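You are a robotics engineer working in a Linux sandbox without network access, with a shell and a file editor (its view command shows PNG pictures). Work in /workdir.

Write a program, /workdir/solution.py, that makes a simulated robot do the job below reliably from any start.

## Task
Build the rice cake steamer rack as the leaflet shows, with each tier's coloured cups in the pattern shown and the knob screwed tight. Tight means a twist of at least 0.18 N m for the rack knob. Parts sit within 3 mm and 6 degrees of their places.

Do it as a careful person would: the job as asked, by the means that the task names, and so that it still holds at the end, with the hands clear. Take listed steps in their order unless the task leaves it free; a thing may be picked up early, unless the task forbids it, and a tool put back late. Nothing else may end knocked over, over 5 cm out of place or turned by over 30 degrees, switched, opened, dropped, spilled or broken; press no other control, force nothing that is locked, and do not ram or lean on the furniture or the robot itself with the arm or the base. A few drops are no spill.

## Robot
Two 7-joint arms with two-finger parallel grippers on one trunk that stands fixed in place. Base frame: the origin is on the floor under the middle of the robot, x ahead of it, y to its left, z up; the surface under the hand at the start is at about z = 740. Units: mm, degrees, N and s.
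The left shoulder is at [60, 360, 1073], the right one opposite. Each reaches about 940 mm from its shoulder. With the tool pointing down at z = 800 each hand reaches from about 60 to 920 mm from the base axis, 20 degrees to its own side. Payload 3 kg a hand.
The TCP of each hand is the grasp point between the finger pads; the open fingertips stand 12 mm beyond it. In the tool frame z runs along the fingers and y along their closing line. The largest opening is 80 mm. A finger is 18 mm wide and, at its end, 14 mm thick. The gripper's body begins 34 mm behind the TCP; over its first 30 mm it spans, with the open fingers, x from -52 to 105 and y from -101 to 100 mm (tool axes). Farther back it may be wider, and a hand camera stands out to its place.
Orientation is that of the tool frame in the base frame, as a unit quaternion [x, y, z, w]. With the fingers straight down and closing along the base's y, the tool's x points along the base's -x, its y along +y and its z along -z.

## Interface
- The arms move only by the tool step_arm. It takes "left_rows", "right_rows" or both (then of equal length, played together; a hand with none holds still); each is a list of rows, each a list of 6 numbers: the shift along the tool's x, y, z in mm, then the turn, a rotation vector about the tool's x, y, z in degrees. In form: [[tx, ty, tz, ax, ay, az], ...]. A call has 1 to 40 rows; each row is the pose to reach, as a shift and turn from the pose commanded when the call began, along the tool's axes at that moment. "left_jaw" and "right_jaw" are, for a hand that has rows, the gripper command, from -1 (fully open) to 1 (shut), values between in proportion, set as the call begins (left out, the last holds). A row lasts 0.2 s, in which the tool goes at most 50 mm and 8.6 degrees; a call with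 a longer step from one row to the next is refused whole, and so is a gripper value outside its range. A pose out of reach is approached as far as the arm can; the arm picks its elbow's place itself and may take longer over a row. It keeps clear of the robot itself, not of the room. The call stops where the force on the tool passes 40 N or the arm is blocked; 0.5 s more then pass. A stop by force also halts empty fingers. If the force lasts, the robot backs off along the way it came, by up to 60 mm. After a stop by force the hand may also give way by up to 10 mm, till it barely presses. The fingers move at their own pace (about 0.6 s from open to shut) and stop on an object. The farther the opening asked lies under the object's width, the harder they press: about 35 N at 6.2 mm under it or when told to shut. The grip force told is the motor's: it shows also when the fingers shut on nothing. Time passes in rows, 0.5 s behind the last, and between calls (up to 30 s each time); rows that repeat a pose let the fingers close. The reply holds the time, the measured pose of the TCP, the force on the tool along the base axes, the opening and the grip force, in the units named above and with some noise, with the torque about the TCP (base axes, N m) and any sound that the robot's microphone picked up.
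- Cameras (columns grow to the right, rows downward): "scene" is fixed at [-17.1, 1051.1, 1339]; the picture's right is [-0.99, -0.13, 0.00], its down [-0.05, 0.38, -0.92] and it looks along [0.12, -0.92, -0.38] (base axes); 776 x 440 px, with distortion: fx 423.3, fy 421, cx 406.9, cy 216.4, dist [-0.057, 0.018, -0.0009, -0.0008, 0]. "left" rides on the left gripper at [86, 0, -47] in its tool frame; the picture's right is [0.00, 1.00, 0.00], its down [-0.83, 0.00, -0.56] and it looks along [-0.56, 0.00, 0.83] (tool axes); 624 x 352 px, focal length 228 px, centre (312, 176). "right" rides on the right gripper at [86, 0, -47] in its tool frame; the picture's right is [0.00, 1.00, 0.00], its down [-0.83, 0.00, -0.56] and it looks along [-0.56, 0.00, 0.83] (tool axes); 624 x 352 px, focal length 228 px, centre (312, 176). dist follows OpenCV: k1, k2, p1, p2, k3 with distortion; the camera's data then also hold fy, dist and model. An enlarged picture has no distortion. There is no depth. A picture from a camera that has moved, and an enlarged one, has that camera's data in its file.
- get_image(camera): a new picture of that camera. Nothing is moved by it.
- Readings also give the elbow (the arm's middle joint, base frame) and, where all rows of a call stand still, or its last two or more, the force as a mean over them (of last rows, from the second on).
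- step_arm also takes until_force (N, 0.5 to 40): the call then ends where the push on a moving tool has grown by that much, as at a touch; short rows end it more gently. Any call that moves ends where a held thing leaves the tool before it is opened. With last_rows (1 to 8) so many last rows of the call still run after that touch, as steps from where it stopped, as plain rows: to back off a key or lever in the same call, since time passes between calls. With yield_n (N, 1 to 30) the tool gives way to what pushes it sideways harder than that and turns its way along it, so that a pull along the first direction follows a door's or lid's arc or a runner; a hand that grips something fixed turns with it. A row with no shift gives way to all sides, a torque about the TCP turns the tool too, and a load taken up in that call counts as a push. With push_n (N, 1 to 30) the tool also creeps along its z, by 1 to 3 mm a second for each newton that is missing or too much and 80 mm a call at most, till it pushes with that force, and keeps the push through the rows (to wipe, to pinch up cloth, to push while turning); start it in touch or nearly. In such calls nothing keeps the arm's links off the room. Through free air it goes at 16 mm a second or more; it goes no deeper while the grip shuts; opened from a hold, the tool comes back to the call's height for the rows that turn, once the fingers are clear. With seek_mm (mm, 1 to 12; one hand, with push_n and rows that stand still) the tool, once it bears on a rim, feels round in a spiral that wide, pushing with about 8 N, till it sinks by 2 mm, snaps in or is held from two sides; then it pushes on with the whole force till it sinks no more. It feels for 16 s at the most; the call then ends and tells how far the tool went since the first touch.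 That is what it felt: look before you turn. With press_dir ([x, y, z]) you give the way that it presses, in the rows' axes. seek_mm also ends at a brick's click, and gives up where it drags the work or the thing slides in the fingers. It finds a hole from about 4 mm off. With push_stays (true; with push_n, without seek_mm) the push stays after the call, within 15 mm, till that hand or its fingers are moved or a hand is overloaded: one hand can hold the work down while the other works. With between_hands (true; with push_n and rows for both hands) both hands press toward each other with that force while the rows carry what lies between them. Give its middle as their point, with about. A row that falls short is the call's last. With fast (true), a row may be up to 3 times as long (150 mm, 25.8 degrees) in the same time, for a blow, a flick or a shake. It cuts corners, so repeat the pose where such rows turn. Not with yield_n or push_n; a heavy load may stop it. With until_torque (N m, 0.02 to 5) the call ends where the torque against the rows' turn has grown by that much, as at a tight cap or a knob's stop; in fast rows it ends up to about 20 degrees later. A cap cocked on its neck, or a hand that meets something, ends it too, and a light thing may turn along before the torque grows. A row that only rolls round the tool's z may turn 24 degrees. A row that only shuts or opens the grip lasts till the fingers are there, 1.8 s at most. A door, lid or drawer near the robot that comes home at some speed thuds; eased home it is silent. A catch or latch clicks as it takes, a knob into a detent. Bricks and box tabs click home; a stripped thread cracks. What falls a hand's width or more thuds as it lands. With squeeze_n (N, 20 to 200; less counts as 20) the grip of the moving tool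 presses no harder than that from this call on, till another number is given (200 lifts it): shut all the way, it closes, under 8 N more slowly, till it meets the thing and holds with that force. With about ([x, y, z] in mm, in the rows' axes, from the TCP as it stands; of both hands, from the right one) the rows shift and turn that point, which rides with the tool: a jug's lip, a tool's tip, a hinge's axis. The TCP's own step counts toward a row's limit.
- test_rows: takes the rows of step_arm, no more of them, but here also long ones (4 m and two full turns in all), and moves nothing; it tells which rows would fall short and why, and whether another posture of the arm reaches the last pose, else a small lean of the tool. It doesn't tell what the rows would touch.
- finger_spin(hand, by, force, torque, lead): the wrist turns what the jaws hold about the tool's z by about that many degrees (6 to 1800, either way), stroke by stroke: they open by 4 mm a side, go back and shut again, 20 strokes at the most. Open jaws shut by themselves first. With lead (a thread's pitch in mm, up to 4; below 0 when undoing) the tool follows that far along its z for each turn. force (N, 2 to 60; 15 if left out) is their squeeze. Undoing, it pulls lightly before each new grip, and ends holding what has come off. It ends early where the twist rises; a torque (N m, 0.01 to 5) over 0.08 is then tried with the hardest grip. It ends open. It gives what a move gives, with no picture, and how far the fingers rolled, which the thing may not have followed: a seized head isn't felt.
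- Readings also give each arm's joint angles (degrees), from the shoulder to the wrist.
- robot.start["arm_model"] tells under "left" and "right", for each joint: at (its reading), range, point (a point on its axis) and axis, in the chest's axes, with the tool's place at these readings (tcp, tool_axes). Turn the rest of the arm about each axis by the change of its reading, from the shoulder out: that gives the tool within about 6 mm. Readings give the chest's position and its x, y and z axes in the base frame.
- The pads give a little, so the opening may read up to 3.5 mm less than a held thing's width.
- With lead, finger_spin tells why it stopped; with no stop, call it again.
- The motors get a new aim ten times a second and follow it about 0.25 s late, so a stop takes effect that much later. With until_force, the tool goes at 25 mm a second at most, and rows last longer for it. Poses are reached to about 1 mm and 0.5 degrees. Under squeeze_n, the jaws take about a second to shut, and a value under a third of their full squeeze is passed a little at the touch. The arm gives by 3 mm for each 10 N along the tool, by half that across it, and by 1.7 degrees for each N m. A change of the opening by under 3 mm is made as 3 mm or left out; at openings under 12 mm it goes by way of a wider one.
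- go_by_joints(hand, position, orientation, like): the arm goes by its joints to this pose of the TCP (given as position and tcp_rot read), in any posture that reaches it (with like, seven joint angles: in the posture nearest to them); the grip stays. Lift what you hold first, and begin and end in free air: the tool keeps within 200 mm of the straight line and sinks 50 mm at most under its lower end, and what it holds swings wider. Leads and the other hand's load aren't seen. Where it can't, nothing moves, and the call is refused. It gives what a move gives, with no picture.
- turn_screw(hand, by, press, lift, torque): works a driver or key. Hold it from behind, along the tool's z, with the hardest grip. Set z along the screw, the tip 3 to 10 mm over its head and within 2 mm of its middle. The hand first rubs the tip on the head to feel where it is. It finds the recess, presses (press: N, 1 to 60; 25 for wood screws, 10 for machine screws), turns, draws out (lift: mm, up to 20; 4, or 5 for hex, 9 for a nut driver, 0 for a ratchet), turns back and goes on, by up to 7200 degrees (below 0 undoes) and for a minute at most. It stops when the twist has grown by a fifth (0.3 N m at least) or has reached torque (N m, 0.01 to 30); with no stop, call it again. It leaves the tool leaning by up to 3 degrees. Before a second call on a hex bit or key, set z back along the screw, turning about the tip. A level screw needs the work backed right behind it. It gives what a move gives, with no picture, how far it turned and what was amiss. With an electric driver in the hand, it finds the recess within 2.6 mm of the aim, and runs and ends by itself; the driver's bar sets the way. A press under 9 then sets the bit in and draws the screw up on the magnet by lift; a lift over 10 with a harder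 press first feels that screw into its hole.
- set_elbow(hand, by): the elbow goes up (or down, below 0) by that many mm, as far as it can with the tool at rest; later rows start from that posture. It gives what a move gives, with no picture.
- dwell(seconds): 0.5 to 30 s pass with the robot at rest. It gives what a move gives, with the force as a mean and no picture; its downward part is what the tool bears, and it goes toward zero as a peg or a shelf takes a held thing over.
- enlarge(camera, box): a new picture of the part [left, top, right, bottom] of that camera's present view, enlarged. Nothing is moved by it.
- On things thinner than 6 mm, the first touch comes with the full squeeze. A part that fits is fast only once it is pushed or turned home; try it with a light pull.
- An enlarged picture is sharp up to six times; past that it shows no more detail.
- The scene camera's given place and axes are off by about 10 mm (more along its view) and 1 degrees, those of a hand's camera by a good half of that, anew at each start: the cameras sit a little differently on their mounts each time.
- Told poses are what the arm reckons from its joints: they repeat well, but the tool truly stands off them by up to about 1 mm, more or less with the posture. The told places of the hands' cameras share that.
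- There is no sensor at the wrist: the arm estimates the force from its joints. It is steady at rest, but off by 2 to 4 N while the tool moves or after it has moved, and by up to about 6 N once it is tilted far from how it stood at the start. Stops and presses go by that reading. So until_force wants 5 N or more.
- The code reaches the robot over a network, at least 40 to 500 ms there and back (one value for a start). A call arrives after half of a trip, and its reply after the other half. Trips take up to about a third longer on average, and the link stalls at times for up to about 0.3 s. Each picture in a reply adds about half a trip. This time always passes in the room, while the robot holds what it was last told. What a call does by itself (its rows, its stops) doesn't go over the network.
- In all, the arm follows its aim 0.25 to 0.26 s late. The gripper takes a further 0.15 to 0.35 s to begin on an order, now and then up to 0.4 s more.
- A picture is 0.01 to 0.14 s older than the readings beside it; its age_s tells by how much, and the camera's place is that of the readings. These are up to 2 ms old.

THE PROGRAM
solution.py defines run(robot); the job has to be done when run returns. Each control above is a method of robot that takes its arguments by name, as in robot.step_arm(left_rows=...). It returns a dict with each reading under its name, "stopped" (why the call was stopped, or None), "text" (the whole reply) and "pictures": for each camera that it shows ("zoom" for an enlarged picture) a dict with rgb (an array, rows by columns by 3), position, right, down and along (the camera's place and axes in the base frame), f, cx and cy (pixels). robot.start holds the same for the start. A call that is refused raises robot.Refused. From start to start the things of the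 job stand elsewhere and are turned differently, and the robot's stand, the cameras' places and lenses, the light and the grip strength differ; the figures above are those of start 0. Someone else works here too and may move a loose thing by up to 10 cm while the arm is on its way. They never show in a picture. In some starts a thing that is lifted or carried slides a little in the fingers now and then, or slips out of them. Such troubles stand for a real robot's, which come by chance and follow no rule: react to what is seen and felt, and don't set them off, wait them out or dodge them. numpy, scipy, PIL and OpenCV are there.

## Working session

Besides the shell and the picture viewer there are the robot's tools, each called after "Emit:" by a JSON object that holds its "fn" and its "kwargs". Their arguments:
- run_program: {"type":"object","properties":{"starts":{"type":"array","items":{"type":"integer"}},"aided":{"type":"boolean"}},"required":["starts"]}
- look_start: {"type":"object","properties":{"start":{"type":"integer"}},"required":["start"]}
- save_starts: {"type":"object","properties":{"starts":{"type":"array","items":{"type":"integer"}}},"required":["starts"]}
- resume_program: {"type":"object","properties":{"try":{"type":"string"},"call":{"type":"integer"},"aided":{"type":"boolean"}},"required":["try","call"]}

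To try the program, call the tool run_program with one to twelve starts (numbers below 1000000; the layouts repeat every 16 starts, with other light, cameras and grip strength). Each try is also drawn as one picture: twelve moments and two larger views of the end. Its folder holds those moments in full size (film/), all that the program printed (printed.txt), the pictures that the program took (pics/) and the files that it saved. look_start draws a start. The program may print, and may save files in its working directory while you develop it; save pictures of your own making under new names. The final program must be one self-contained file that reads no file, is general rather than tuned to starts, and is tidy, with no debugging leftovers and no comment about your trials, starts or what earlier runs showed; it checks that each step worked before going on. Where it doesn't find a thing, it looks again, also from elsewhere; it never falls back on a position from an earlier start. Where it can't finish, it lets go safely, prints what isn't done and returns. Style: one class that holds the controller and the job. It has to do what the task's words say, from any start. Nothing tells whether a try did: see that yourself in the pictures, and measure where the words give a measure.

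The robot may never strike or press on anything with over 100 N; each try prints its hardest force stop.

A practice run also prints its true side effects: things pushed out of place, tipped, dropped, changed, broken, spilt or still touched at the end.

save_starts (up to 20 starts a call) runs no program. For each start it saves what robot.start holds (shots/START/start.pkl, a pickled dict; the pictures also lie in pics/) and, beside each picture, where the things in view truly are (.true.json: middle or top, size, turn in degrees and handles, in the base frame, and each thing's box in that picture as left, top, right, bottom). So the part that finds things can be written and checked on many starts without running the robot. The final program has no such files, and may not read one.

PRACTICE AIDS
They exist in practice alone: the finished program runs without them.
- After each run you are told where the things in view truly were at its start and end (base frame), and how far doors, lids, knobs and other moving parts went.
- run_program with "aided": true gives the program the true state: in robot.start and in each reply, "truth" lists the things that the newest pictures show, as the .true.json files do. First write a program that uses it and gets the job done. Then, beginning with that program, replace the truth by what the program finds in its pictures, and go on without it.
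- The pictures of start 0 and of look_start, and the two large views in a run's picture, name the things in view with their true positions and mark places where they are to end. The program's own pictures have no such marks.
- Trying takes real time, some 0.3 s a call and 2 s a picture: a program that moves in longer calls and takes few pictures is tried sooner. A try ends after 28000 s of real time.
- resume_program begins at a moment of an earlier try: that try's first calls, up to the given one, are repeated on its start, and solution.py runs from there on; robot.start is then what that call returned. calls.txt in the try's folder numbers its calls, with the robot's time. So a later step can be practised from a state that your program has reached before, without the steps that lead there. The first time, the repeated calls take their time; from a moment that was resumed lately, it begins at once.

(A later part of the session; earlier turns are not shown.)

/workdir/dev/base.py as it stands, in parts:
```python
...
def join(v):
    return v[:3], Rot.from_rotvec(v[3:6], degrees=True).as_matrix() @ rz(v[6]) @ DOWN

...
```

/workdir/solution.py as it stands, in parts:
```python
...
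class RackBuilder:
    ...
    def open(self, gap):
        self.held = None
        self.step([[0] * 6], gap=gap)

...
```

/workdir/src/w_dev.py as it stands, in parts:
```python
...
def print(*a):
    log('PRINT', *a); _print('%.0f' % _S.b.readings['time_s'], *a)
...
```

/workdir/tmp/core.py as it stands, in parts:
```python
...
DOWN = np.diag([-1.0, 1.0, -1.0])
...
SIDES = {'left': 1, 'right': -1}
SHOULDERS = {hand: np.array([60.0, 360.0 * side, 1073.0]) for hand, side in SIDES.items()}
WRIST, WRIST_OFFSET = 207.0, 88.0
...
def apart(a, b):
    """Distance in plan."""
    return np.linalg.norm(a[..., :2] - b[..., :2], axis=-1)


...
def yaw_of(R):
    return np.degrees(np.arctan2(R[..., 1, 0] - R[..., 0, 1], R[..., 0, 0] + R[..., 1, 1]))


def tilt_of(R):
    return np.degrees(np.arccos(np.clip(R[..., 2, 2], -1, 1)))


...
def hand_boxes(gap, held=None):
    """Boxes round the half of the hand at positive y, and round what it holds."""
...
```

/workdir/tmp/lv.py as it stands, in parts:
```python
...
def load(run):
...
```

```bash
cd /workdir; grep -n -A400 'shut knob' runs/016_start42/dev.txt | grep -E 'NIP|roll 240|press 2|UNDO|PRINT' | cut -c1-200 | tail -42; for s in 34 35 40 41 43 46 47; do echo $s; grep -E 'shut knob' runs/016_start$s/dev.txt | tail -1; grep -E 'NIP|UNDO' runs/016_start$s/dev.txt | cut -c1-200; done
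```

```text
364- 795.2 #484   press 20 [583.2, 43.4, 874.9] [-7.8, 3.3, 21.3] Mz -0.10
365- 800.4 #485   roll 240.00 twist -120.28 [-6.8, 4.2, 20.2] Mz -0.06
369- 813.0 #492   press 20 [583.4, 43.8, 875.3] [-7.6, 4.2, 22.6] Mz -0.10
370- 818.1 #493   roll 240.00 twist -120.13 [-4.7, 4.0, 18.5] Mz 0.06
374- 833.3 #503   press 20 [583.3, 43.5, 876.2] [-6.4, 3.2, 21.1] Mz -0.16
375- 840.4 #504   roll 240.00 twist -119.65 [-5.6, 3.5, 19.8] Mz 0.06
379- 856.4 #514   press 20 [583.3, 43.4, 875.2] [-8.1, 3.5, 20.5] Mz -0.08
381- 857.9 #515   roll 240.00 twist 95.09 [0.9, -0.3, 0.7] Mz -0.09
382- 859.2 #516   press 27 [584.6, 42.8, 874.1] [-7.8, 3.2, 24.9] Mz -0.12
383- 883.5 #532   NIP False [-0.12, 0.11, 0.31, 0.0, 0.11, 0.15, 0.25, 0.16, 0.28, 0.23, 0.25, 0.36, 0.17, 0.15, 0.13, 0.33, 0.32]
387- 891.4 #538   press 20 [583.1, 43.7, 875.3] [-6.2, 3.7, 18.4] Mz -0.08
389- 892.5 #539   roll 240.00 twist 113.72 [-0.1, -0.4, 0.8] Mz -0.12
390- 893.9 #540   press 27 [584.0, 43.6, 872.5] [-8.9, 5.7, 26.9] Mz -0.13
391- 918.2 #556   NIP False [-0.13, 0.12, 0.0, 0.13, 0.18, 0.1, 0.19, 0.2, 0.25, 0.21, 0.31, 0.25, 0.12, 0.23, 0.17, 0.14, 0.3]
395- 930.9 #566   press 20 [583.0, 43.4, 875.8] [-8.7, 2.8, 22.2] Mz -0.17
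397- 932.0 #567   roll 240.00 twist 116.10 [-0.6, 0.2, -0.3] Mz -0.06
398- 933.3 #568   press 27 [583.7, 42.7, 873.3] [-9.0, 2.7, 24.5] Mz -0.11
399- 957.7 #584   NIP False [-0.11, 0.14, 0.16, 0.27, 0.23, 0.17, 0.24, 0.29, 0.28, 0.14, 0.2, 0.26, 0.22, 0.31, 0.24, 0.26, 0.16]
403- 965.9 #590   press 20 [583.3, 43.0, 875.6] [-8.4, 4.7, 20.3] Mz -0.19
405- 967.0 #591   roll 240.00 twist 118.17 [0.8, -0.3, 0.3] Mz 0.04
406- 968.2 #592   press 27 [584.2, 42.9, 873.3] [-10.1, 6.1, 25.3] Mz -0.08
407- 992.7 #608   NIP False [-0.08, 0.12, 0.04, 0.03, 0.13, 0.12, 0.29, 0.17, 0.26, 0.32, 0.21, 0.29, 0.21, 0.11, 0.15, 0.2, 0.27]
411-1005.1 #618   press 20 [582.8, 43.4, 875.7] [-7.8, 4.4, 21.2] Mz -0.14
413-1006.1 #619   roll 240.00 twist 118.72 [0.0, -0.9, -0.2] Mz -0.11
414-1007.5 #620   press 27 [583.6, 43.2, 873.3] [-9.9, 5.3, 25.2] Mz -0.13
415-1031.7 #636   NIP False [-0.13, 0.07, 0.01, 0.16, 0.21, 0.25, 0.26, 0.24, 0.2, 0.21, 0.23, 0.19, 0.16, 0.16, 0.27, 0.25, 0.37]
419-1039.8 #642   press 20 [583.4, 43.5, 875.8] [-7.4, 3.6, 20.9] Mz -0.10
421-1041.0 #643   roll 240.00 twist 110.25 [-0.3, -0.4, 1.3] Mz -0.08
422-1042.3 #644   press 27 [584.0, 43.2, 872.0] [-9.4, 6.0, 24.5] Mz -0.07
423-1066.7 #660   NIP False [-0.07, 0.16, 0.21, 0.17, 0.2, 0.14, 0.14, 0.21, 0.26, 0.22, 0.28, 0.1, 0.32, 0.21, 0.2, 0.18, 0.25]
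427-1079.4 #670   press 20 [583.7, 43.8, 875.2] [-6.5, 4.0, 19.8] Mz -0.07
429-1080.6 #671   roll 240.00 twist 108.89 [0.3, -0.1, 1.0] Mz -0.09
430-1081.9 #672   press 27 [584.5, 43.0, 871.8] [-10.3, 5.2, 26.8] Mz -0.06
431-1106.2 #688   NIP False [-0.06, 0.1, 0.1, 0.19, 0.21, 0.23, 0.19, 0.23, 0.26, 0.17, 0.28, 0.24, 0.13, 0.2, 0.16, 0.23, 0.15]
434-1113.5 #694 PRINT Setback: the knob does not come tight
455-1167.6 #727   press 20 [587.2, 43.6, 876.3] [-6.6, -4.3, 19.5] Mz 0.16
457-1168.8 #728   roll 240.00 twist 113.17 [0.3, -1.1, 0.4] Mz -0.04
458-1170.0 #729   press 27 [588.6, 43.8, 872.8] [-8.8, -7.6, 25.4] Mz -0.01
459-1180.6 #736   NIP True [-0.01, 0.13, 0.19, 0.31, 0.29, 0.34, 0.54, 0.46]
477-1197.4 #744 PRINT The rack is built.
480-1210.3 #751   press 27 [584.9, 44.5, 874.0] [-9.1, -5.5, 24.3] Mz 0.11
481-1226.0 #763 UNDO [0.11, -0.05, -0.1, -0.11, -0.11, -0.13, -0.06, -0.1, 0.01, -0.13, -0.33, -0.24, -0.21]
34
 852.4 #548   shut knob [577.2, -101.7, 875.2] 34.10 41.40
 682.3 #447   NIP False [-0.11, -0.12, -0.07, -0.15, 0.06, -0.07, 0.13, 0.09, 0.02, -0.17, -0.15, -0.22, -0.09, -0.03, -0.08, -0.11, -0.01]
 726.2 #475   NIP False [-0.14, -0.1, -0.15, -0.14, -0.08, -0.02, -0.25, -0.16, -0.03, -0.02, 0.02, 0.02, 0.0, -0.04, 0.08, 0.07, 0.1]
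 819.7 #530   NIP True [-0.34, 0.11, 0.5, 0.3, 0.3, 0.45, 0.13, 0.23, 0.36, 0.4]
 868.4 #561 UNDO [-0.27, -0.13, -0.4, -0.45, -0.28, -0.39, -0.77, -0.63, -0.65, -0.5, -0.32, -0.35, -0.33]
35
 917.6 #520   shut knob [573.7, -78.7, 874.9] 34.20 36.10
 831.9 #477   NIP False [-0.02, -0.01, 0.02, -0.04, -0.05, 0.02, -0.02, -0.03, -0.03, 0.04, 0.06, 0.03, 0.08, 0.07, -0.01, 0.04, 0.0]
 882.2 #501   NIP True [0.07, 0.29, 0.43, 0.45]
 935.2 #533 UNDO [0.06, -0.14, -0.48, -0.38, -0.41, -0.37, -0.5, -0.32, -0.34, -0.27, -0.2, -0.14, -0.1]
40
1001.2 #548   shut knob [617.6, 48.2, 875.4] 34.10 42.90
 861.5 #479   NIP False [-0.07, -0.05, -0.08, -0.1, -0.1, -0.12, -0.14, -0.03, 0.04, 0.0, 0.05, 0.02, 0.06, -0.05, -0.05, 0.0, -0.05]
 965.3 #528   NIP True [0.1, 0.32, 0.27, 0.32, 0.43, 0.32, 0.49, 0.58]
1019.8 #561 UNDO [0.08, -0.03, -0.42, -0.44, -0.41, -0.27, -0.39, -0.37, -0.36, -0.21, -0.15, -0.08, 0.02]
41
 814.8 #549   shut knob [587.7, -165.4, 874.9] 34.30 22.10
 783.8 #530   NIP True [-0.08, 0.03, 0.24, 0.21, 0.16, 0.03, 0.05, 0.18, 0.37, 0.34, 0.26, 0.19, 0.31, 0.41, 0.37]
 830.0 #562 UNDO [-0.14, -0.23, -0.27, -0.27, -0.26, -0.34, -0.34, -0.32, -0.33, -0.44, -0.27, -0.25, -0.19]
43
 930.2 #539   shut knob [511.9, 69.0, 875.6] 34.40 23.40
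 876.1 #505   NIP False [0.16, 0.23, 0.29, 0.25, 0.29, 0.36, 0.38, 0.32, 0.27, 0.31, 0.39, 0.25, 0.35, 0.46, 0.32, 0.33, 0.34]
 899.2 #521   NIP True [0.06, 0.2, 0.21, 0.36, 0.39]
 947.6 #552 UNDO [0.08, 0.07, -0.08, -0.01, 0.02, 0.09, -0.1, -0.14, -0.04, -0.23, -0.12, -0.16, -0.06]
46
 877.4 #491   shut knob [532.5, -111.9, 875.5] 34.00 34.50
 850.1 #477   NIP True [0.02, 0.46, 0.38]
 895.8 #504 UNDO [0.1, -0.18, -0.28, -0.08, -0.15, -0.18, -0.2, -0.05, -0.12, -0.15, -0.15, 0.06, -0.02]
47
 936.3 #580   shut knob [512.0, 80.3, 875.7] 34.00 42.50
 914.0 #566   NIP True [0.21, 0.63]
 952.3 #593 UNDO [0.16, -0.21, -0.11, -0.32, -0.15, -0.11, -0.14, -0.21, -0.15, -0.1, -0.04, -0.05, -0.06]
```

```bash
cd /workdir; cat > dev/kn.py <<'E'
import numpy as np
from scipy.spatial.transform import Rotation
class K:
    def __init__(s, robot, hand):
        s.r, s.h, s.rep, s.out = robot, hand, robot.start, []
    def g(s, n): return s.rep[s.h + '_' + n]
    def step(s, rows, **k):
        s.rep = s.r.step_arm(**{s.h + '_rows': [[float(x) for x in r] for r in rows]}, **k); return s.rep['stopped']
    def yaw(s):
        R = Rotation.from_quat(s.g('tcp_rot')).as_matrix() @ np.diag([-1., 1, -1])
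        return np.degrees(np.arctan2(R[1, 0], R[0, 0]))
    def truth(s):
        t = s.r.get_image(camera=s.h)['truth']
        f = lambda n: next((x for x in t if n in x['name']), None)
        k, b = f('knob'), f('rack base')
        return 'rel %.0f base %.0f %s kz %.0f' % ((k['yaw'] - b['yaw'] + 180) % 360 - 180, b['yaw'], b['centre'][:2], k['centre'][2])
    def log(s, tag, truth=False):
        s.out.append('%s t%.0f yaw %.1f z %.1f Fz %.0f Mz %.2f %s %s' % (tag, s.rep['time_s'], s.yaw(), s.g('position')[2], s.g('ft_force')[2], s.g('moment')[2], s.truth() if truth else '', (s.rep['stopped'] or '')[:50]))
        open('dev.txt', 'w').write('\n'.join(s.out) + '\n')
    def press(s, f):
        d = np.clip((f - s.g('ft_force')[2]) / 1.9, -16, 16)
        s.step([[0, 0, a * d, 0, 0, 0] for a in (.5, 1, 1)])
    def roll(s, angle, step, **k):
        a = np.linspace(0, angle, int(abs(angle) / step) + 2)[1:]
        return s.step([[0, 0, 0, 0, 0, x] for x in [*a, angle, angle]], **k)
    def jaw(s, gap, **k):
        s.step([[0] * 6], **{s.h + '_jaw': float(np.clip(1 - gap / 40, -1, 1))}, **k)
E
cat dev/kn.py > solution.py; cat >> solution.py <<'E'
def run(robot):
    k = K(robot, 'left'); k.log('start', True)
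    k.press(12); k.log('press', True)
    k.roll(140, 12); k.log('roll', True)
    for i in range(24):
        k.roll(3, 2); k.log('f', True)
    for i in range(3):
        k.step([[0] * 6] * 5); k.log('still')
    k.press(20); k.log('press', True)
    for i in range(16):
        k.roll(-2, 2); k.log('b', True)
    k.press(5); k.log('press', True)
    for i in range(16):
        k.roll(4, 2); k.log('f', True)
E
sed -n '624,630p' runs/016_start45/calls.txt
```

```text
624 1244.5 s step_arm
625 1245.8 s step_arm
626 1248.0 s step_arm
627 1249.6 s step_arm
628 1254.7 s step_arm
629 1256.2 s step_arm
630 1258.0 s step_arm
```

Emit:
{"fn": "resume_program", "kwargs": {"try": "016_start45", "call": 627, "aided": true}}

```text
start 45: the program ran to its end; ended at 1404 s after 124 calls; force stops 0; side effects: rack knob is still touched; picture: runs/017_start45/film.png
truly, at the start (base frame, mm): steamer rack base middle [529.0, 12.0, 800.0], turned -97.0 degrees; pink cake cup middle [810.0, 390.0, 754.0], turned -115.0 degrees; green cake cup middle [445.0, 535.0, 754.0], turned -3.0 degrees; pink cake cup middle [611.0, 287.0, 762.0], turned 89.0 degrees; green cake cup middle [578.0, 540.0, 754.0], turned 91.0 degrees; pink cake cup middle [401.0, 450.0, 762.0], turned -17.0 degrees; green cake cup middle [617.0, 208.0, 762.0], turned 127.0 degrees; yellow cake cup middle [414.0, 209.0, 762.0], turned 57.0 degrees; yellow cake cup middle [719.0, 403.0, 754.0], turned 165.0 degrees; purple cake cup middle [326.0, 236.0, 759.0], turned 151.0 degrees; yellow cake cup middle [442.0, 289.0, 762.0], turned 106.0 degrees; yellow cake cup middle [310.0, 460.0, 754.0], turned -124.0 degrees; purple cake cup middle [542.0, 413.0, 762.0], turned -90.0 degrees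; spacer tube middle [297.0, -303.0, 750.0], turned -89.0 degrees; steamer rack tier middle [618.0, -285.0, 767.0], turned -176.0 degrees; rack knob middle [354.0, -12.0, 755.0], turned -109.0 degrees
truly, at the end (base frame, mm): steamer rack base middle [527.0, 14.0, 800.0], turned -151.0 degrees; pink cake cup middle [581.0, -20.0, 770.0], turned 116.0 degrees; green cake cup middle [472.0, 47.0, 770.0], turned -63.0 degrees; pink cake cup middle [469.0, -17.0, 770.0], turned -42.0 degrees; green cake cup middle [525.0, -51.0, 770.0], turned 20.0 degrees; pink cake cup middle [528.0, 78.0, 770.0], turned -47.0 degrees; green cake cup middle [583.0, 46.0, 770.0], turned 76.0 degrees; yellow cake cup middle [522.0, -51.0, 826.0], turned -8.0 degrees; yellow cake cup middle [583.0, 41.0, 826.0], turned 42.0 degrees; purple cake cup middle [579.0, -22.0, 826.0], turned 12.0 degrees; yellow cake cup middle [471.0, -17.0, 826.0], turned 3.0 degrees; yellow cake cup middle [529.0, 78.0, 826.0], turned -22.0 degrees; purple cake cup middle [474.0, 47.0, 826.0], turned -129.0 degrees; steamer rack tier middle [527.0, 14.0, 827.0], turned 147.0 degrees; rack knob middle [527.0, 14.0, 861.0], turned 110.0 degrees; green board middle [498.0, -225.0, 744.0], turned -89.0 degrees
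```

```bash
cd /workdir; cat runs/017_start45/dev.txt | sed 's/\[5[0-9.]*, [0-9.]*\]//; s/ kz 861//'
```

```text
start t1250 yaw 38.4 z 876.1 Fz 22 Mz 0.02 rel 82 base -97  
press t1252 yaw 38.4 z 876.1 Fz 12 Mz -0.02 rel 82 base -97  
roll t1256 yaw -101.6 z 875.6 Fz 10 Mz -0.05 rel -58 base -97  
f t1259 yaw -104.5 z 875.6 Fz 9 Mz 0.10 rel -60 base -97  
f t1261 yaw -107.6 z 875.6 Fz 7 Mz 0.09 rel -64 base -97  
f t1263 yaw -110.6 z 875.6 Fz 9 Mz 0.13 rel -67 base -97  
f t1266 yaw -113.3 z 875.6 Fz 9 Mz 0.06 rel -69 base -97  
f t1268 yaw -116.5 z 875.6 Fz 10 Mz 0.08 rel -73 base -97  
f t1270 yaw -119.6 z 875.6 Fz 10 Mz 0.09 rel -76 base -97  
f t1273 yaw -122.8 z 875.5 Fz 8 Mz 0.29 rel -79 base -97  
f t1275 yaw -125.3 z 875.5 Fz 10 Mz 0.12 rel -81 base -97  
f t1278 yaw -128.5 z 875.5 Fz 9 Mz 0.25 rel -85 base -97  
f t1280 yaw -131.2 z 875.5 Fz 10 Mz 0.30 rel -87 base -97  
f t1282 yaw -134.5 z 875.5 Fz 8 Mz 0.26 rel -91 base -97  
f t1285 yaw -137.0 z 875.4 Fz 9 Mz 0.14 rel -93 base -97  
f t1287 yaw -140.1 z 875.3 Fz 9 Mz 0.21 rel -96 base -97  
f t1290 yaw -143.1 z 875.2 Fz 8 Mz 0.29 rel -98 base -97  
f t1292 yaw -146.2 z 874.9 Fz 10 Mz 0.44 rel -97 base -98  
f t1294 yaw -149.1 z 874.7 Fz 6 Mz 0.35 rel -98 base -98  
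f t1297 yaw -152.3 z 874.5 Fz 3 Mz 0.34 rel -99 base -98  
f t1299 yaw -155.2 z 874.0 Fz 5 Mz 0.48 rel -99 base -99  
f t1302 yaw -158.1 z 873.9 Fz 6 Mz 0.31 rel -100 base -100  
f t1304 yaw -161.0 z 873.7 Fz 5 Mz 0.31 rel -101 base -101  
f t1306 yaw -164.3 z 873.6 Fz 8 Mz 0.60 rel -101 base -104  
f t1309 yaw -167.1 z 873.5 Fz 5 Mz 0.18 rel -101 base -106  
f t1311 yaw -170.0 z 873.6 Fz 2 Mz 0.30 rel -102 base -107  
f t1314 yaw -173.3 z 873.4 Fz 6 Mz 0.23 rel -102 base -109  
still t1316 yaw -173.6 z 873.4 Fz 2 Mz 0.05  
still t1318 yaw -173.7 z 873.3 Fz 5 Mz 0.19  
still t1320 yaw -173.7 z 873.3 Fz 4 Mz 0.14  
press t1322 yaw -173.7 z 873.2 Fz 22 Mz 0.01 rel -102 base -109  
b t1324 yaw -172.2 z 872.5 Fz 23 Mz -0.20 rel -102 base -109  
b t1326 yaw -170.2 z 872.1 Fz 22 Mz 0.09 rel -102 base -109  
b t1329 yaw -168.2 z 871.6 Fz 21 Mz 0.03 rel -101 base -109  
b t1331 yaw -166.0 z 871.1 Fz 18 Mz 0.07 rel -101 base -109  
b t1334 yaw -164.4 z 870.7 Fz 18 Mz -0.14 rel -101 base -109  
b t1336 yaw -162.2 z 870.2 Fz 17 Mz 0.01 rel -100 base -109  
b t1338 yaw -160.4 z 870.0 Fz 16 Mz 0.00 rel -99 base -109  
b t1341 yaw -158.4 z 869.9 Fz 16 Mz 0.03 rel -97 base -109  
b t1343 yaw -156.3 z 869.8 Fz 15 Mz 0.00 rel -96 base -109  
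b t1346 yaw -154.3 z 869.7 Fz 18 Mz 0.05 rel -94 base -109  
b t1348 yaw -152.2 z 869.7 Fz 17 Mz 0.06 rel -92 base -109  
b t1350 yaw -150.1 z 869.7 Fz 16 Mz 0.11 rel -90 base -109  
b t1353 yaw -148.0 z 869.7 Fz 15 Mz 0.16 rel -88 base -109  
b t1355 yaw -146.2 z 869.6 Fz 15 Mz -0.10 rel -86 base -109  
b t1357 yaw -144.3 z 869.6 Fz 16 Mz -0.03 rel -84 base -109  
b t1360 yaw -142.1 z 869.6 Fz 17 Mz 0.08 rel -82 base -109  
press t1362 yaw -142.0 z 869.6 Fz 4 Mz 0.13 rel -82 base -109  
f t1364 yaw -145.4 z 869.6 Fz 4 Mz 0.29 rel -85 base -110  
f t1367 yaw -149.5 z 869.6 Fz 4 Mz 0.27 rel -89 base -110  
f t1370 yaw -153.2 z 869.6 Fz 4 Mz 0.23 rel -92 base -110  
f t1372 yaw -157.2 z 869.5 Fz 5 Mz 0.21 rel -94 base -112  
f t1375 yaw -161.4 z 869.5 Fz 4 Mz 0.25 rel -96 base -114  
f t1378 yaw -165.4 z 869.4 Fz 3 Mz 0.50 rel -96 base -117  
f t1380 yaw -169.6 z 869.3 Fz 4 Mz 0.25 rel -97 base -120  
f t1383 yaw -173.5 z 869.2 Fz 3 Mz 0.42 rel -97 base -123  
f t1386 yaw -177.4 z 869.1 Fz 2 Mz 0.32 rel -97 base -126  
f t1388 yaw 178.6 z 869.1 Fz -0 Mz 0.05 rel -98 base -129  
f t1391 yaw 174.7 z 869.1 Fz 2 Mz 0.19 rel -98 base -133  
f t1393 yaw 170.4 z 869.1 Fz 1 Mz 0.13 rel -99 base -136  
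f t1396 yaw 166.4 z 868.8 Fz 1 Mz -0.02 rel -98 base -140  
f t1398 yaw 162.5 z 868.9 Fz 0 Mz 0.17 rel -98 base -144  
f t1401 yaw 158.2 z 869.1 Fz 1 Mz 0.24 rel -98 base -148  
f t1404 yaw 154.3 z 869.0 Fz 0 Mz 0.06 rel -99 base -151  
```

```bash
cd /workdir; cat dev/kn.py > solution.py; cat >> solution.py <<'E'
def run(robot):
    k = K(robot, 'left')
    def note(tag, v): 
        k.out.append('%s mean %.2f sd %.2f %s' % (tag, np.mean(v), np.std(v), ' '.join('%.2f' % x for x in v))); open('dev.txt', 'w').write('\n'.join(k.out) + '\n')
    def nudge(a, dz=0, rows=(.5, 1)):
        k.step([[0, 0, dz * s, 0, 0, a * s] for s in rows]); return k.g('moment')[2]
    k.press(0); k.jaw(48)
    v = []
    for i in range(8): k.rep = robot.dwell(seconds=0.5); v.append(k.g('moment')[2])
    note('dwell .5', v); v = []
    for i in range(5): k.rep = robot.dwell(seconds=3); v.append(k.g('moment')[2])
    note('dwell 3', v); k.out.append(k.rep['text'][:900])
    for j in range(4):
        note('open %.0f' % k.yaw(), [nudge(3) for i in range(12)])
        k.roll(24, 12)
    k.roll(-240, 20)
    note('open rep %.0f' % k.yaw(), [nudge(3, 0, (.5, 1, 1, 1, 1)) for i in range(10)])
    k.roll(-30, 20)
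    k.jaw(0); k.press(10); k.log('press', True)
    def nip(n, rows=(.5, 1)):
        v, dz = [], 0
        for i in range(n):
            z = k.g('position')[2]; v.append(nudge(3, dz, rows)); dz = z - k.g('position')[2]
        note('nip', v); k.log('after', True)
    nip(12); k.roll(90, 12); k.log('roll', True)
    for j in range(5): nip(8)
    k.press(0); k.jaw(48); k.log('open', True)
E
```

```text
(no output)
```

Emit:
{"fn": "resume_program", "kwargs": {"try": "016_start45", "call": 627, "aided": true}}

```text
start 45: the program ran to its end; ended at 1468 s after 145 calls; force stops 0; side effects: none; picture: runs/018_start45/film.png
truly, at the start (base frame, mm): steamer rack base middle [529.0, 12.0, 800.0], turned -97.0 degrees; pink cake cup middle [810.0, 390.0, 754.0], turned -115.0 degrees; green cake cup middle [445.0, 535.0, 754.0], turned -3.0 degrees; pink cake cup middle [611.0, 287.0, 762.0], turned 89.0 degrees; green cake cup middle [578.0, 540.0, 754.0], turned 91.0 degrees; pink cake cup middle [401.0, 450.0, 762.0], turned -17.0 degrees; green cake cup middle [617.0, 208.0, 762.0], turned 127.0 degrees; yellow cake cup middle [414.0, 209.0, 762.0], turned 57.0 degrees; yellow cake cup middle [719.0, 403.0, 754.0], turned 165.0 degrees; purple cake cup middle [326.0, 236.0, 759.0], turned 151.0 degrees; yellow cake cup middle [442.0, 289.0, 762.0], turned 106.0 degrees; yellow cake cup middle [310.0, 460.0, 754.0], turned -124.0 degrees; purple cake cup middle [542.0, 413.0, 762.0], turned -90.0 degrees; spacer tube middle [297.0, -303.0, 750.0], turned -89.0 degrees; steamer rack tier middle [618.0, -285.0, 767.0], turned -176.0 degrees; rack knob middle [354.0, -12.0, 755.0], turned -109.0 degrees
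truly, at the end (base frame, mm): steamer rack base middle [529.0, 13.0, 800.0], turned -120.0 degrees; pink cake cup middle [593.0, 11.0, 770.0], turned 146.0 degrees; green cake cup middle [465.0, 13.0, 770.0], turned -33.0 degrees; pink cake cup middle [495.0, -43.0, 770.0], turned -11.0 degrees; green cake cup middle [561.0, -44.0, 770.0], turned 51.0 degrees; pink cake cup middle [497.0, 69.0, 770.0], turned -16.0 degrees; green cake cup middle [560.0, 69.0, 770.0], turned 107.0 degrees; yellow cake cup middle [558.0, -45.0, 826.0], turned 23.0 degrees; yellow cake cup middle [563.0, 65.0, 826.0], turned 73.0 degrees; purple cake cup middle [592.0, 8.0, 826.0], turned 42.0 degrees; yellow cake cup middle [496.0, -42.0, 826.0], turned 33.0 degrees; yellow cake cup middle [498.0, 69.0, 826.0], turned 8.0 degrees; purple cake cup middle [466.0, 14.0, 826.0], turned -98.0 degrees; steamer rack tier middle [529.0, 13.0, 827.0], turned 177.0 degrees; rack knob middle [529.0, 13.0, 861.0], turned 135.0 degrees; green board middle [498.0, -225.0, 744.0], turned -89.0 degrees
```

```bash
cd /workdir; cat runs/018_start45/dev.txt
```

```text
dwell .5 mean 0.11 sd 0.01 0.12 0.12 0.09 0.11 0.13 0.09 0.10 0.09
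dwell 3 mean 0.11 sd 0.01 0.10 0.10 0.11 0.11 0.13
time_s: 1284.0
left_position: [526.8, 12.9, 877.0]
left_tcp_rot: [-0.329, 0.944, 0.002, 0.0]
left_ft_force: [-0.2, 0.4, -0.8]
left_mean force: [-0.09, 0.49, -0.76]
left_moment: [0.02, 0.01, 0.13]
left_finger_gap: 48.3
left_gripper_force: 0.0
left_joint angles: [46.8, 21.9, -10.2, 120.4, 5.9, 38.2, 71.1]
left_elbow: [203.2, 229.1, 1336.1]
right_position: [400.4, -559.7, 1061.0]
right_tcp_rot: [0.0, 1.0, 0.001, 0.0]
right_ft_force: [-0.2, 1.2, -0.8]
right_mean force: [-0.18, 1.19, -0.83]
right_moment: [-0.26, 0.01, 0.11]
right_finger_gap: 53.6
right_gripper_force: 0.0
right_joint angles: [-30.8, -26.2, 0.4, 146.9, 0.3, 59.4, -30.6]
right_elbow: [3.9, -326.0, 1392.9]
chest position: [-0.0, 0.1, 1072.9]
chest axes: [[1.0, 0.0, 0.0], [0.0, 1.0, 0.0], [0.0, 0.0, 1.0]]
open 38 mean 0.06 sd 0.08 -0.01 -0.09 0.09 0.04 -0.05 0.09 0.19 0.16 0.07 0.05 0.07 0.15
open -22 mean 0.13 sd 0.09 0.02 0.22 0.32 0.00 0.11 0.20 0.08 0.06 0.26 0.08 0.10 0.13
open -82 mean 0.01 sd 0.06 0.03 -0.06 0.00 -0.04 -0.05 0.04 -0.04 -0.05 0.01 0.14 -0.01 0.09
open -142 mean 0.05 sd 0.08 0.15 0.07 0.12 -0.07 0.04 0.15 -0.07 0.05 -0.02 0.13 0.02 0.00
open rep 38 mean 0.05 sd 0.05 0.06 0.05 0.04 0.08 0.04 0.08 -0.06 0.13 0.07 -0.01
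press t1386 yaw 38.4 z 876.9 Fz 10 Mz 0.09 rel 82 base -97 [528.0, 13.0] kz 861 
nip mean 0.07 sd 0.09 0.02 0.11 0.06 0.03 0.17 -0.13 0.09 0.16 0.13 0.03 0.19 0.00
after t1402 yaw 2.6 z 876.7 Fz 7 Mz 0.00 rel 46 base -97 [528.0, 13.0] kz 861 
roll t1406 yaw -87.6 z 876.6 Fz 8 Mz 0.10 rel -44 base -97 [528.0, 13.0] kz 861 
nip mean 0.07 sd 0.06 0.01 0.05 0.13 0.06 0.01 0.02 0.15 0.17
after t1418 yaw -111.4 z 876.5 Fz 8 Mz 0.17 rel -67 base -97 [528.0, 13.0] kz 861 
nip mean 0.29 sd 0.13 0.33 0.28 0.17 0.25 0.26 0.21 0.21 0.60
after t1429 yaw -135.2 z 876.4 Fz 5 Mz 0.60 rel -91 base -97 [528.0, 13.0] kz 861 
nip mean 0.45 sd 0.10 0.32 0.27 0.51 0.40 0.45 0.53 0.60 0.50
after t1441 yaw -158.8 z 875.1 Fz 10 Mz 0.50 rel -100 base -101 [529.0, 13.0] kz 861 
nip mean 0.44 sd 0.11 0.51 0.35 0.44 0.37 0.51 0.62 0.48 0.25
after t1452 yaw 177.1 z 873.5 Fz 8 Mz 0.25 rel -102 base -108 [529.0, 13.0] kz 861 
nip mean 0.45 sd 0.11 0.60 0.53 0.62 0.29 0.32 0.42 0.43 0.41
after t1464 yaw 152.9 z 872.6 Fz 7 Mz 0.41 rel -105 base -120 [529.0, 13.0] kz 861 
open t1467 yaw 152.3 z 872.6 Fz -1 Mz 0.15 rel -105 base -120 [529.0, 13.0] kz 861 
```

```bash
cd /workdir; for s in 36 39 45; do echo == $s; grep -B3 -E 'would meet|at its end' runs/016_start$s/dev.txt | grep -E 'PLAN|reply' | cut -c1-330 | head -7; done; echo; echo "cross-body plans that worked:"; grep -h PLAN runs/016_*/dev.txt runs/015*/dev.txt | python -c "
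import sys,re
seen=set()
for l in sys.stdin:
    m=re.search(r\"\('(left|right)', '.*?\[ *([-\d.]+) +([-\d.]+) +([-\d.]+) *\].*?pitch ([-\d]+)', \d+, (?:np.float64\()?([\d.]+)\",l)
    if not m: continue
    h,x,y=m[1],float(m[2]),float(m[3]); s=1 if h=='left' else -1
    k=(h,round(x/20),round(y/20))
    if k in seen: continue
    seen.add(k)
    if y*s<-130 or ((x-60)**2+(y*s-360)**2)**.5<300: print(h,round(x),round(y),'p',m[5],'c',m[6],end=' | ')
"
```

```text
== 36
 124.3 #71 PLAN 1 ('right', 'pink cup [274.8 374.5 759.6] tilt22.1 q0.99', 'pitch 0', 64, np.float64(2.7))
 124.3 #72    reply right [311.1, 325.7, 901.1] [0.9, -1.0, -0.3] 64.20 ['right hand out of reach, approached as far as the arm can: row 19 (row 19: the arm would meet the other arm; short by 34.0 mm and 7.0 degrees)'] 
 277.4 #154 PLAN 1 ('right', 'pink cup [274.6 374.5 759.2] tilt20.9 q0.90', 'pitch 0', 64, np.float64(8.8))
 284.6 #156    reply right [322.0, 331.7, 908.2] [1.0, -1.5, -0.8] 64.20 ['right hand out of reach, approached as far as the arm can: row 27 (row 27: the arm would meet the other arm; short by 20.0 mm and 2.0 degrees)'] 
 324.4 #179 PLAN 1 ('right', 'pink cup [274.8 374.4 759.8] tilt22.9 q0.98', 'pitch 0', 64, np.float64(9.8))
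 340.3 #181    reply right [331.8, 314.2, 912.6] [1.4, -0.5, -0.1] 64.20 ['right hand out of reach, approached as far as the arm can: row 26 (row 26: the arm would meet the other arm; short by 38.0 mm and 4.0 degrees)'] 
 375.7 #202 PLAN 1 ('right', 'pink cup [274.1 374.5 760. ] tilt18.5 q0.97', 'pitch 0', 64, np.float64(9.1))
== 39
 500.8 #343 PLAN 1 ('right', 'yellow cup [260.6 377.6 756.2] tilt3.3 q0.91', 'pitch 0', 64, np.float64(7.9))
 504.8 #345    reply right [274.3, 367.2, 898.3] [0.9, 1.4, -1.2] 64.50 ['right hand out of reach, approached as far as the arm can: row 28 (row 28: the arm would meet the other arm; short by 14.0 mm and 1.0 degrees)'] 
 540.1 #366 PLAN 1 ('right', 'yellow cup [261.2 377.4 756.7] tilt5.8 q0.83', 'pitch -8', 64, np.float64(8.6))
 545.8 #368    reply right [276.5, 367.1, 896.6] [-0.5, 0.1, -1.6] 64.50 ['right hand out of reach, approached as far as the arm can: row 28 (row 28: the arm would meet the other arm; short by 22.0 mm and 2.0 degrees)'] 
 585.5 #391 PLAN 1 ('right', 'yellow cup [260.9 377.8 754.8] tilt1.3 q0.79', 'pitch 0', 64, np.float64(6.9))
 591.6 #393    reply right [275.1, 368.4, 895.9] [-0.1, 1.1, -2.7] 64.50 ['right hand out of reach, approached as far as the arm can: row 28 (row 28: the arm would meet the other arm; short by 11.0 mm and 1.0 degrees)'] 
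 633.8 #416 PLAN 1 ('right', 'yellow cup [260.6 378.1 756.6] tilt4.2 q0.95', 'pitch 0', 64, np.float64(8.3))
== 45
 390.7 #196 PLAN 1 ('left', ' spacer [ 295.3 -302.9  748.8] tilt86.9 q0.86', 'pitch -45', 44, np.float64(18.8))
 390.7 #197    reply left [323.1, -261.5, 898.7] [2.4, -1.9, 1.5] 44.20 ['left hand out of reach, approached as far as the arm can: row 13 (row 13: the arm would meet the other arm; short by 18.0 mm and 3.0 degrees)'] 
 502.6 #247    reply right [525.8, 6.7, 920.2] [-2.1, 2.5, -3.2] 21.40 ['right hand out of reach, approached as far as the arm can: row 4 (row 4: joint 6 at its end (1 is at the shoulder); short by 11.0 mm and 0.0 degrees)'] 
 504.4 #248    reply right [525.9, 6.6, 918.8] [-2.2, 2.6, -3.0] 21.40 ['right hand out of reach, approached as far as the arm can: row 1 (row 1: joint 6 at its end (1 is at the shoulder); short by 10.0 mm and 0.0 degrees)'] 
 505.6 #249    reply right [526.1, 6.7, 916.3] [-1.7, 2.4, -2.6] 21.40 ['right hand out of reach, approached as far as the arm can: row 1 (row 1: joint 6 at its end (1 is at the shoulder); short by 8.0 mm and 0.0 degrees)'] 
 506.7 #250    reply right [526.1, 6.8, 916.1] [-2.4, 2.8, -2.7] 21.40 ['right hand out of reach, approached as far as the arm can: row 1 (row 1: joint 6 at its end (1 is at the shoulder); short by 7.0 mm and 1.0 degrees)'] 
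 507.8 #251    reply right [525.9, 6.8, 915.0] [-2.6, 2.4, -2.4] 21.40 ['right hand out of reach, approached as far as the arm can: row 1 (row 1: joint 6 at its end (1 is at the shoulder); short by 7.0 mm and 1.0 degrees)'] 

cross-body plans that worked:
right 421 156 p 0 c 1.4 | right 590 232 p -8 c 2.9 | left 374 -192 p 0 c 0.0 | left 383 -185 p 0 c 0.0 | right 591 147 p 0 c 1.5 | right 424 300 p 0 c 1.5 | right 425 231 p 0 c 1.5 | right 496 243 p 0 c 1.9 | left 358 -376 p -8 c 1.0 | right 272 186 p 0 c 4.0 | right 606 211 p -8 c 2.0 | right 275 374 p 0 c 2.7 | left 290 451 p 25 c 7.0 | right 316 253 p 0 c 3.8 | right 271 224 p 0 c 3.8 | right 403 346 p 0 c 6.0 | left 272 -291 p 0 c 2.5 | left 425 -165 p 0 c 0.0 | right 261 378 p 0 c 7.9 | left 591 -164 p 0 c 0.0 | right 400 228 p 0 c 1.5 | right 486 183 p 0 c 1.4 | right 352 211 p 0 c 4.2 | right 480 201 p 8 c 2.3 | right 571 258 p -16 c 3.1 | left 354 396 p 35 c 9.1 | left 392 -295 p 0 c 0.0 | left 302 531 p -35 c 8.3 | left 302 530 p -25 c 9.1 | left 292 212 p 16 c 7.8 | left 298 -146 p 0 c 0.0 | left 487 -272 p -8 c 0.3 | left 353 417 p 16 c 3.8 | left 328 -281 p 0 c 0.0 | left 295 -303 p -45 c 18.8 | right 295 -303 p -45 c 21.8 | left 437 -172 p -45 c 10.4 | right 413 209 p 0 c 1.4 | right 441 290 p 0 c 1.4 | right 324 236 p 0 c 2.5 | left 309 461 p 25 c 7.5 | right 336 297 p 0 c 3.6 | right 411 356 p 0 c 6.4 | right 324 192 p 0 c 2.2 | right 541 263 p -8 c 2.4 | left 337 -154 p 0 c 0.0 | right 264 265 p 0 c 3.6 | left 500 -190 p 0 c 0.0 | left 315 426 p 25 c 7.2 | right 361 308 p 0 c 4.3 | 
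```

```bash
cd /workdir; grep -n -B2 -A6 test_rows dev/*.py | cut -c1-200 | head -40; grep -rh -i -m2 'would fall\|all rows\|reach' runs/00[1-4]*/printed.txt | cut -c1-400 | head -8; sed -n '/#190 /,/#256 /p' runs/016_start45/dev.txt | grep -vE 'cup' | cut -c1-230 | head -50
```

```text
dev/base.py-39-        return out
dev/base.py-40-    def test(s, h, poses):
dev/base.py:41:        return s.r.test_rows(**{h + '_rows': s.rows(h, poses, 300, 45)})['text']
dev/base.py-42-    def move(s, h, p, R=None, step=45, turn=7.5, hold=0, jaw=None, **kw):
dev/base.py-43-        R = s.pose(h)[1] if R is None else R
dev/base.py-44-        while True:
dev/base.py-45-            rows = s.rows(h, [(p, R)], step, turn)
dev/base.py-46-            more = len(rows) + hold > 40
dev/base.py-47-            a = {h + '_rows': rows[:30] if more else rows + [rows[-1]] * hold}
--
dev/e2.py-31-    c.look('left', [500, -50, 1010], 330, -90, 5); c.zoom('left', 6, 'grip4')
dev/e2.py-32-    c.move('right', [500, -50, 1000], DOWN); c.zoom('left', 6, 'grip5')
dev/e2.py:33:    print(robot.test_rows(right_rows=[[-400, 0, 200, 0, 0, 0]]))
dev/e2.py:34:    print(robot.test_rows(right_rows=[[0, 0, 0, 0, 0, 170]]))
dev/e2.py:35:    print(robot.test_rows(right_rows=[[0, 0, 0, 0, 0, 17]]))
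{'stopped': None, 'text': 'every row is in reach', 'every row is in reach': '', 'truth': [{'name': 'steamer rack base', 'centre': [575.0, -172.0, 800.0], 'size': [190.0, 190.0, 120.0], 'yaw': -87.0, 'tilt': 0, 'foot_top_z': [740.0, 860.0]}, {'name': 'pink cake cup', 'centre': [672.0, 173.0, 762.0], 'size': [49.0, 47.0, 28.0], 'yaw': -108.0, 'tilt': 0, 'foot_top_z': [748.0, 776.0]}, {'name': 'green
{'stopped': None, 'text': 'right hand would fall short: row 1 (row 1: joint 6, 7 at its end (1 is at the shoulder); short by 2.0 mm and 77.0 degrees; another posture of the arm reaches the last pose)', 'right hand would fall short': 'row 1 (row 1: joint 6, 7 at its end (1 is at the shoulder); short by 2.0 mm and 77.0 degrees; another posture of the arm reaches the last pose)', 'truth': [{'name': '
move left [ 582.5 -179.5  952.7] -> [568.3, -164.7, 948.9] [1.9, 0.3, -0.5] 80.0 [ 36  68  33  30 -29 104   7] None ['left hand out of reach, approached as far as the arm can: row 4 (row 4: the arm is stretched; short by 21.0 mm and 6.0 degrees)']
```

View /workdir/start0/pics/000_scene.png

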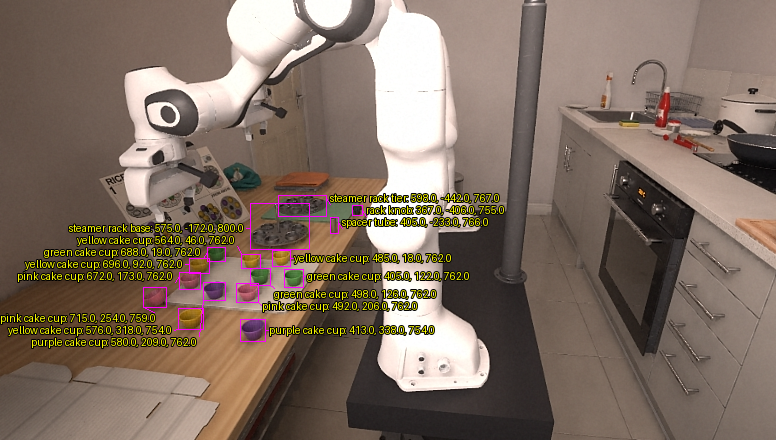

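```bash
cd /workdir; cat > tmp/col.py <<'E'
import pickle,sys,glob
sys.path.insert(0,'tmp')
from core import *
np.set_printoptions(precision=0,suppress=True)
def boxdist(p,R,boxes,pts):
    l=(pts-p)@R; l[:,1]=abs(l[:,1]); l=l[:,None]
    d=np.linalg.norm(np.maximum(np.maximum(boxes[:,0]-l,l-boxes[:,1]),0),axis=2); i=np.unravel_index(d.argmin(),d.shape); return d.min(),i[1],pts[i[0]][2]
rows=[]
for f in sorted(glob.glob('runs/016*/views.pkl')):
    V,c=pickle.load(open(f,'rb'))
    for v in V:
        p,R=v['tool']
        for h in SIDES:
            pts=np.array([[*SHOULDERS[h][:2],z] for z in range(740,1150,10)],float)
            d,b,z=boxdist(p,R,hand_boxes(64),pts)
            w=p-WRIST*R[:,2]
            if d<150: rows.append((h==v['hand'],round(d),f[14:16],v['call'],v['hand'],p,b,z,round(apart(w,SHOULDERS[h])),round(yaw_of(R@DOWN)),round(tilt_of(R@DOWN))))
seen=set()
for r in sorted(rows,key=lambda r:r[:2]):
    k=(r[2],r[4],tuple((r[5]/15).round()))
    if k in seen: continue
    seen.add(k); print(*r)
E
python tmp/col.py | head -40; grep -n -A4 '#345 \|#368 ' runs/016_start39/dev.txt | cut -c1-150 | head -14;  grep -n -E '#(19[6-9]|2[0-9][0-9]) ' runs/016_start45/dev.txt | grep -E 'PLAN|PRINT|spacer|hold|JOINTS' | cut -c1-200 | head -30
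```

```text
False 135 39 178 left [ 272. -292.  839.] 2 870.0 222 -120 1
False 136 45 405 right [319. 233. 827.] 6 1060.0 223 169 22
False 137 45 403 right [318. 232. 901.] 6 1130.0 224 170 22
False 138 39 176 left [ 274. -290.  891.] 2 920.0 225 -120 1
False 142 39 127 right [264. 220. 899.] 6 1140.0 209 147 13
False 143 39 129 right [265. 220. 827.] 6 1080.0 210 147 12
266: 504.8 #345    reply right [274.3, 367.2, 898.3] [0.9, 1.4, -1.2] 64.50 ['right hand out of reach, approached as far as the arm can: row 28 (row 2
267: 511.7 #345 PRINT Setback: the right arm fell short
268- 537.1 #364   track True 140 [478.9  71.3 755. ] -83.67 -83.49 err[-0.1 -0.7  0. ] T.tilt0 T.yaw96
269- 540.1 #366   track True 140 [479.3  71.2 755. ] -83.67 -83.49 err[ 0.3 -0.8  0. ] T.tilt0 T.yaw96
270- 540.1 #366     fit 2 (4, 3, 5) yellow cup [486.3   7.2 826.1] tilt2.7 q0.86 err[ 0.3 -0.8  0.1] T.tilt0 T.yaw-124
271- 540.1 #366   sits True yellow 0 off [-0.  -0.5  1.1]
--
284: 545.8 #368    reply right [276.5, 367.1, 896.6] [-0.5, 0.1, -1.6] 64.50 ['right hand out of reach, approached as far as the arm can: row 28 (row 
285: 553.1 #368 PRINT Setback: the right arm fell short
286- 582.6 #389   track True 140 [479.1  71.1 755. ] -83.70 -83.49 err[ 0.1 -0.9  0. ] T.tilt0 T.yaw96
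287- 585.5 #391   track True 140 [479.4  71.2 755. ] -83.72 -83.49 err[ 0.4 -0.8  0. ] T.tilt0 T.yaw96
288- 585.5 #391     fit 2 (4, 3, 5) yellow cup [486.3   7.2 826.2] tilt2.8 q0.88 err[ 0.3 -0.8  0.2] T.tilt0 T.yaw-124
289- 585.5 #391   sits True yellow 0 off [-0.1 -0.4  1.2]
163: 390.7 #196 PLAN 1 ('left', ' spacer [ 295.3 -302.9  748.8] tilt86.9 q0.86', 'pitch -45', 44, np.float64(18.8))
165: 395.4 #197 PRINT Setback: the left arm fell short
189: 437.5 #218       spacer [ 295.  -302.8  749.1] tilt92.3 q0.78 m0.87 err[-2.   0.2 -0.9] T.tilt90 T.yaw-89
190: 437.5 #218 PLAN 1 ('right', ' spacer [ 295.  -302.8  749.1] tilt92.3 q0.78', 'pitch -45', 44, np.float64(21.8))
191: 451.1 #220     fit 1 (4, 2.5, 6)  spacer [ 296.5 -302.7  748.9] tilt92.5 q0.59 err[-0.5  0.3 -1.1] T.tilt90 T.yaw-89
192: 454.5 #222     fit 2 (4, 2.5, 6)  spacer [ 296.9 -302.7  748.9] tilt90.5 q0.55 err[-0.1  0.3 -1.1] T.tilt90 T.yaw-89
194: 465.0 #227   shut spacer [313.6, -301.4, 754.9] 21.40 25.80
198: 483.9 #236   hold before [ 7.6 -0.  16.2] [-0.707, 0.0, -0.707]
199: 483.9 #236   hold [10.5  0.7 14.8] [-0.817, -0.024, -0.576] 21.40  spacer [527.1   9.7 917.2] tilt9.7 q0.74 err[-1.9 -1.3 -0.8] T.tilt179 T.yaw-52
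203: 499.1 #243   JOINTS right [524.6   6.5 955.2] [-20.  32.  58. 144.   4. -33. -37.] [275.1, -364.0, 1318.9]
204: 499.1 #244   hold before [10.5  0.7 14.8] [-0.817, -0.024, -0.576]
205: 499.1 #244   hold [10.4  1.  15.3] [-0.796, 0.002, -0.606] 21.40  spacer [528.1  11.9 937.8] tilt2.8 q0.70 err[-1.9 -0.1 -1.2] T.tilt170 T.yaw-71
212: 510.6 #252 PRINT Setback: the right arm fell short
213: 512.9 #254   hold before [10.4  1.  15.3] [-0.796, 0.002, -0.606]
214: 512.9 #254   hold [10.   1.1 15.6] [-0.781, 0.004, -0.624] 21.40  spacer [529.8  13.3 930.1] tilt0.8 q0.74 err[-1.2  0.3 -0.9] T.tilt172 T.yaw-71
215: 516.6 #255   JOINTS right [ 439.5 -172.5  921.7] [-21.  -9.  49. 151.  13.  36.  -9.] [85.1, -303.1, 1394.1]
240: 567.3 #281       spacer [ 437.  -172.3  757.6] tilt89.3 q0.78 m0.85 err[-0.   0.7 -0.4] T.tilt90 T.yaw-62
241: 567.3 #281 PLAN 1 ('left', ' spacer [ 437.  -172.3  757.6] tilt90.7 q0.78', 'pitch -45', 44, np.float64(10.4))
242: 580.9 #283     fit 1 (4, 2.5, 6)  spacer [ 437.2 -172.4  757.2] tilt90.2 q0.55 err[ 0.2  0.6 -0.8] T.tilt90 T.yaw-62
243: 584.2 #285     fit 2 (4, 2.5, 6)  spacer [ 436.9 -172.4  756.7] tilt89.2 q0.63 err[-0.1  0.6 -1.3] T.tilt90 T.yaw-62
244: 599.2 #294   shut spacer [421.3, -181.7, 762.6] 21.40 25.80
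245: 608.3 #297   JOINTS left [525.7  15.9 935.2] [   3.   14.   36.  131.   96.   14. -122.] [197.1, 304.0, 1364.0]
```

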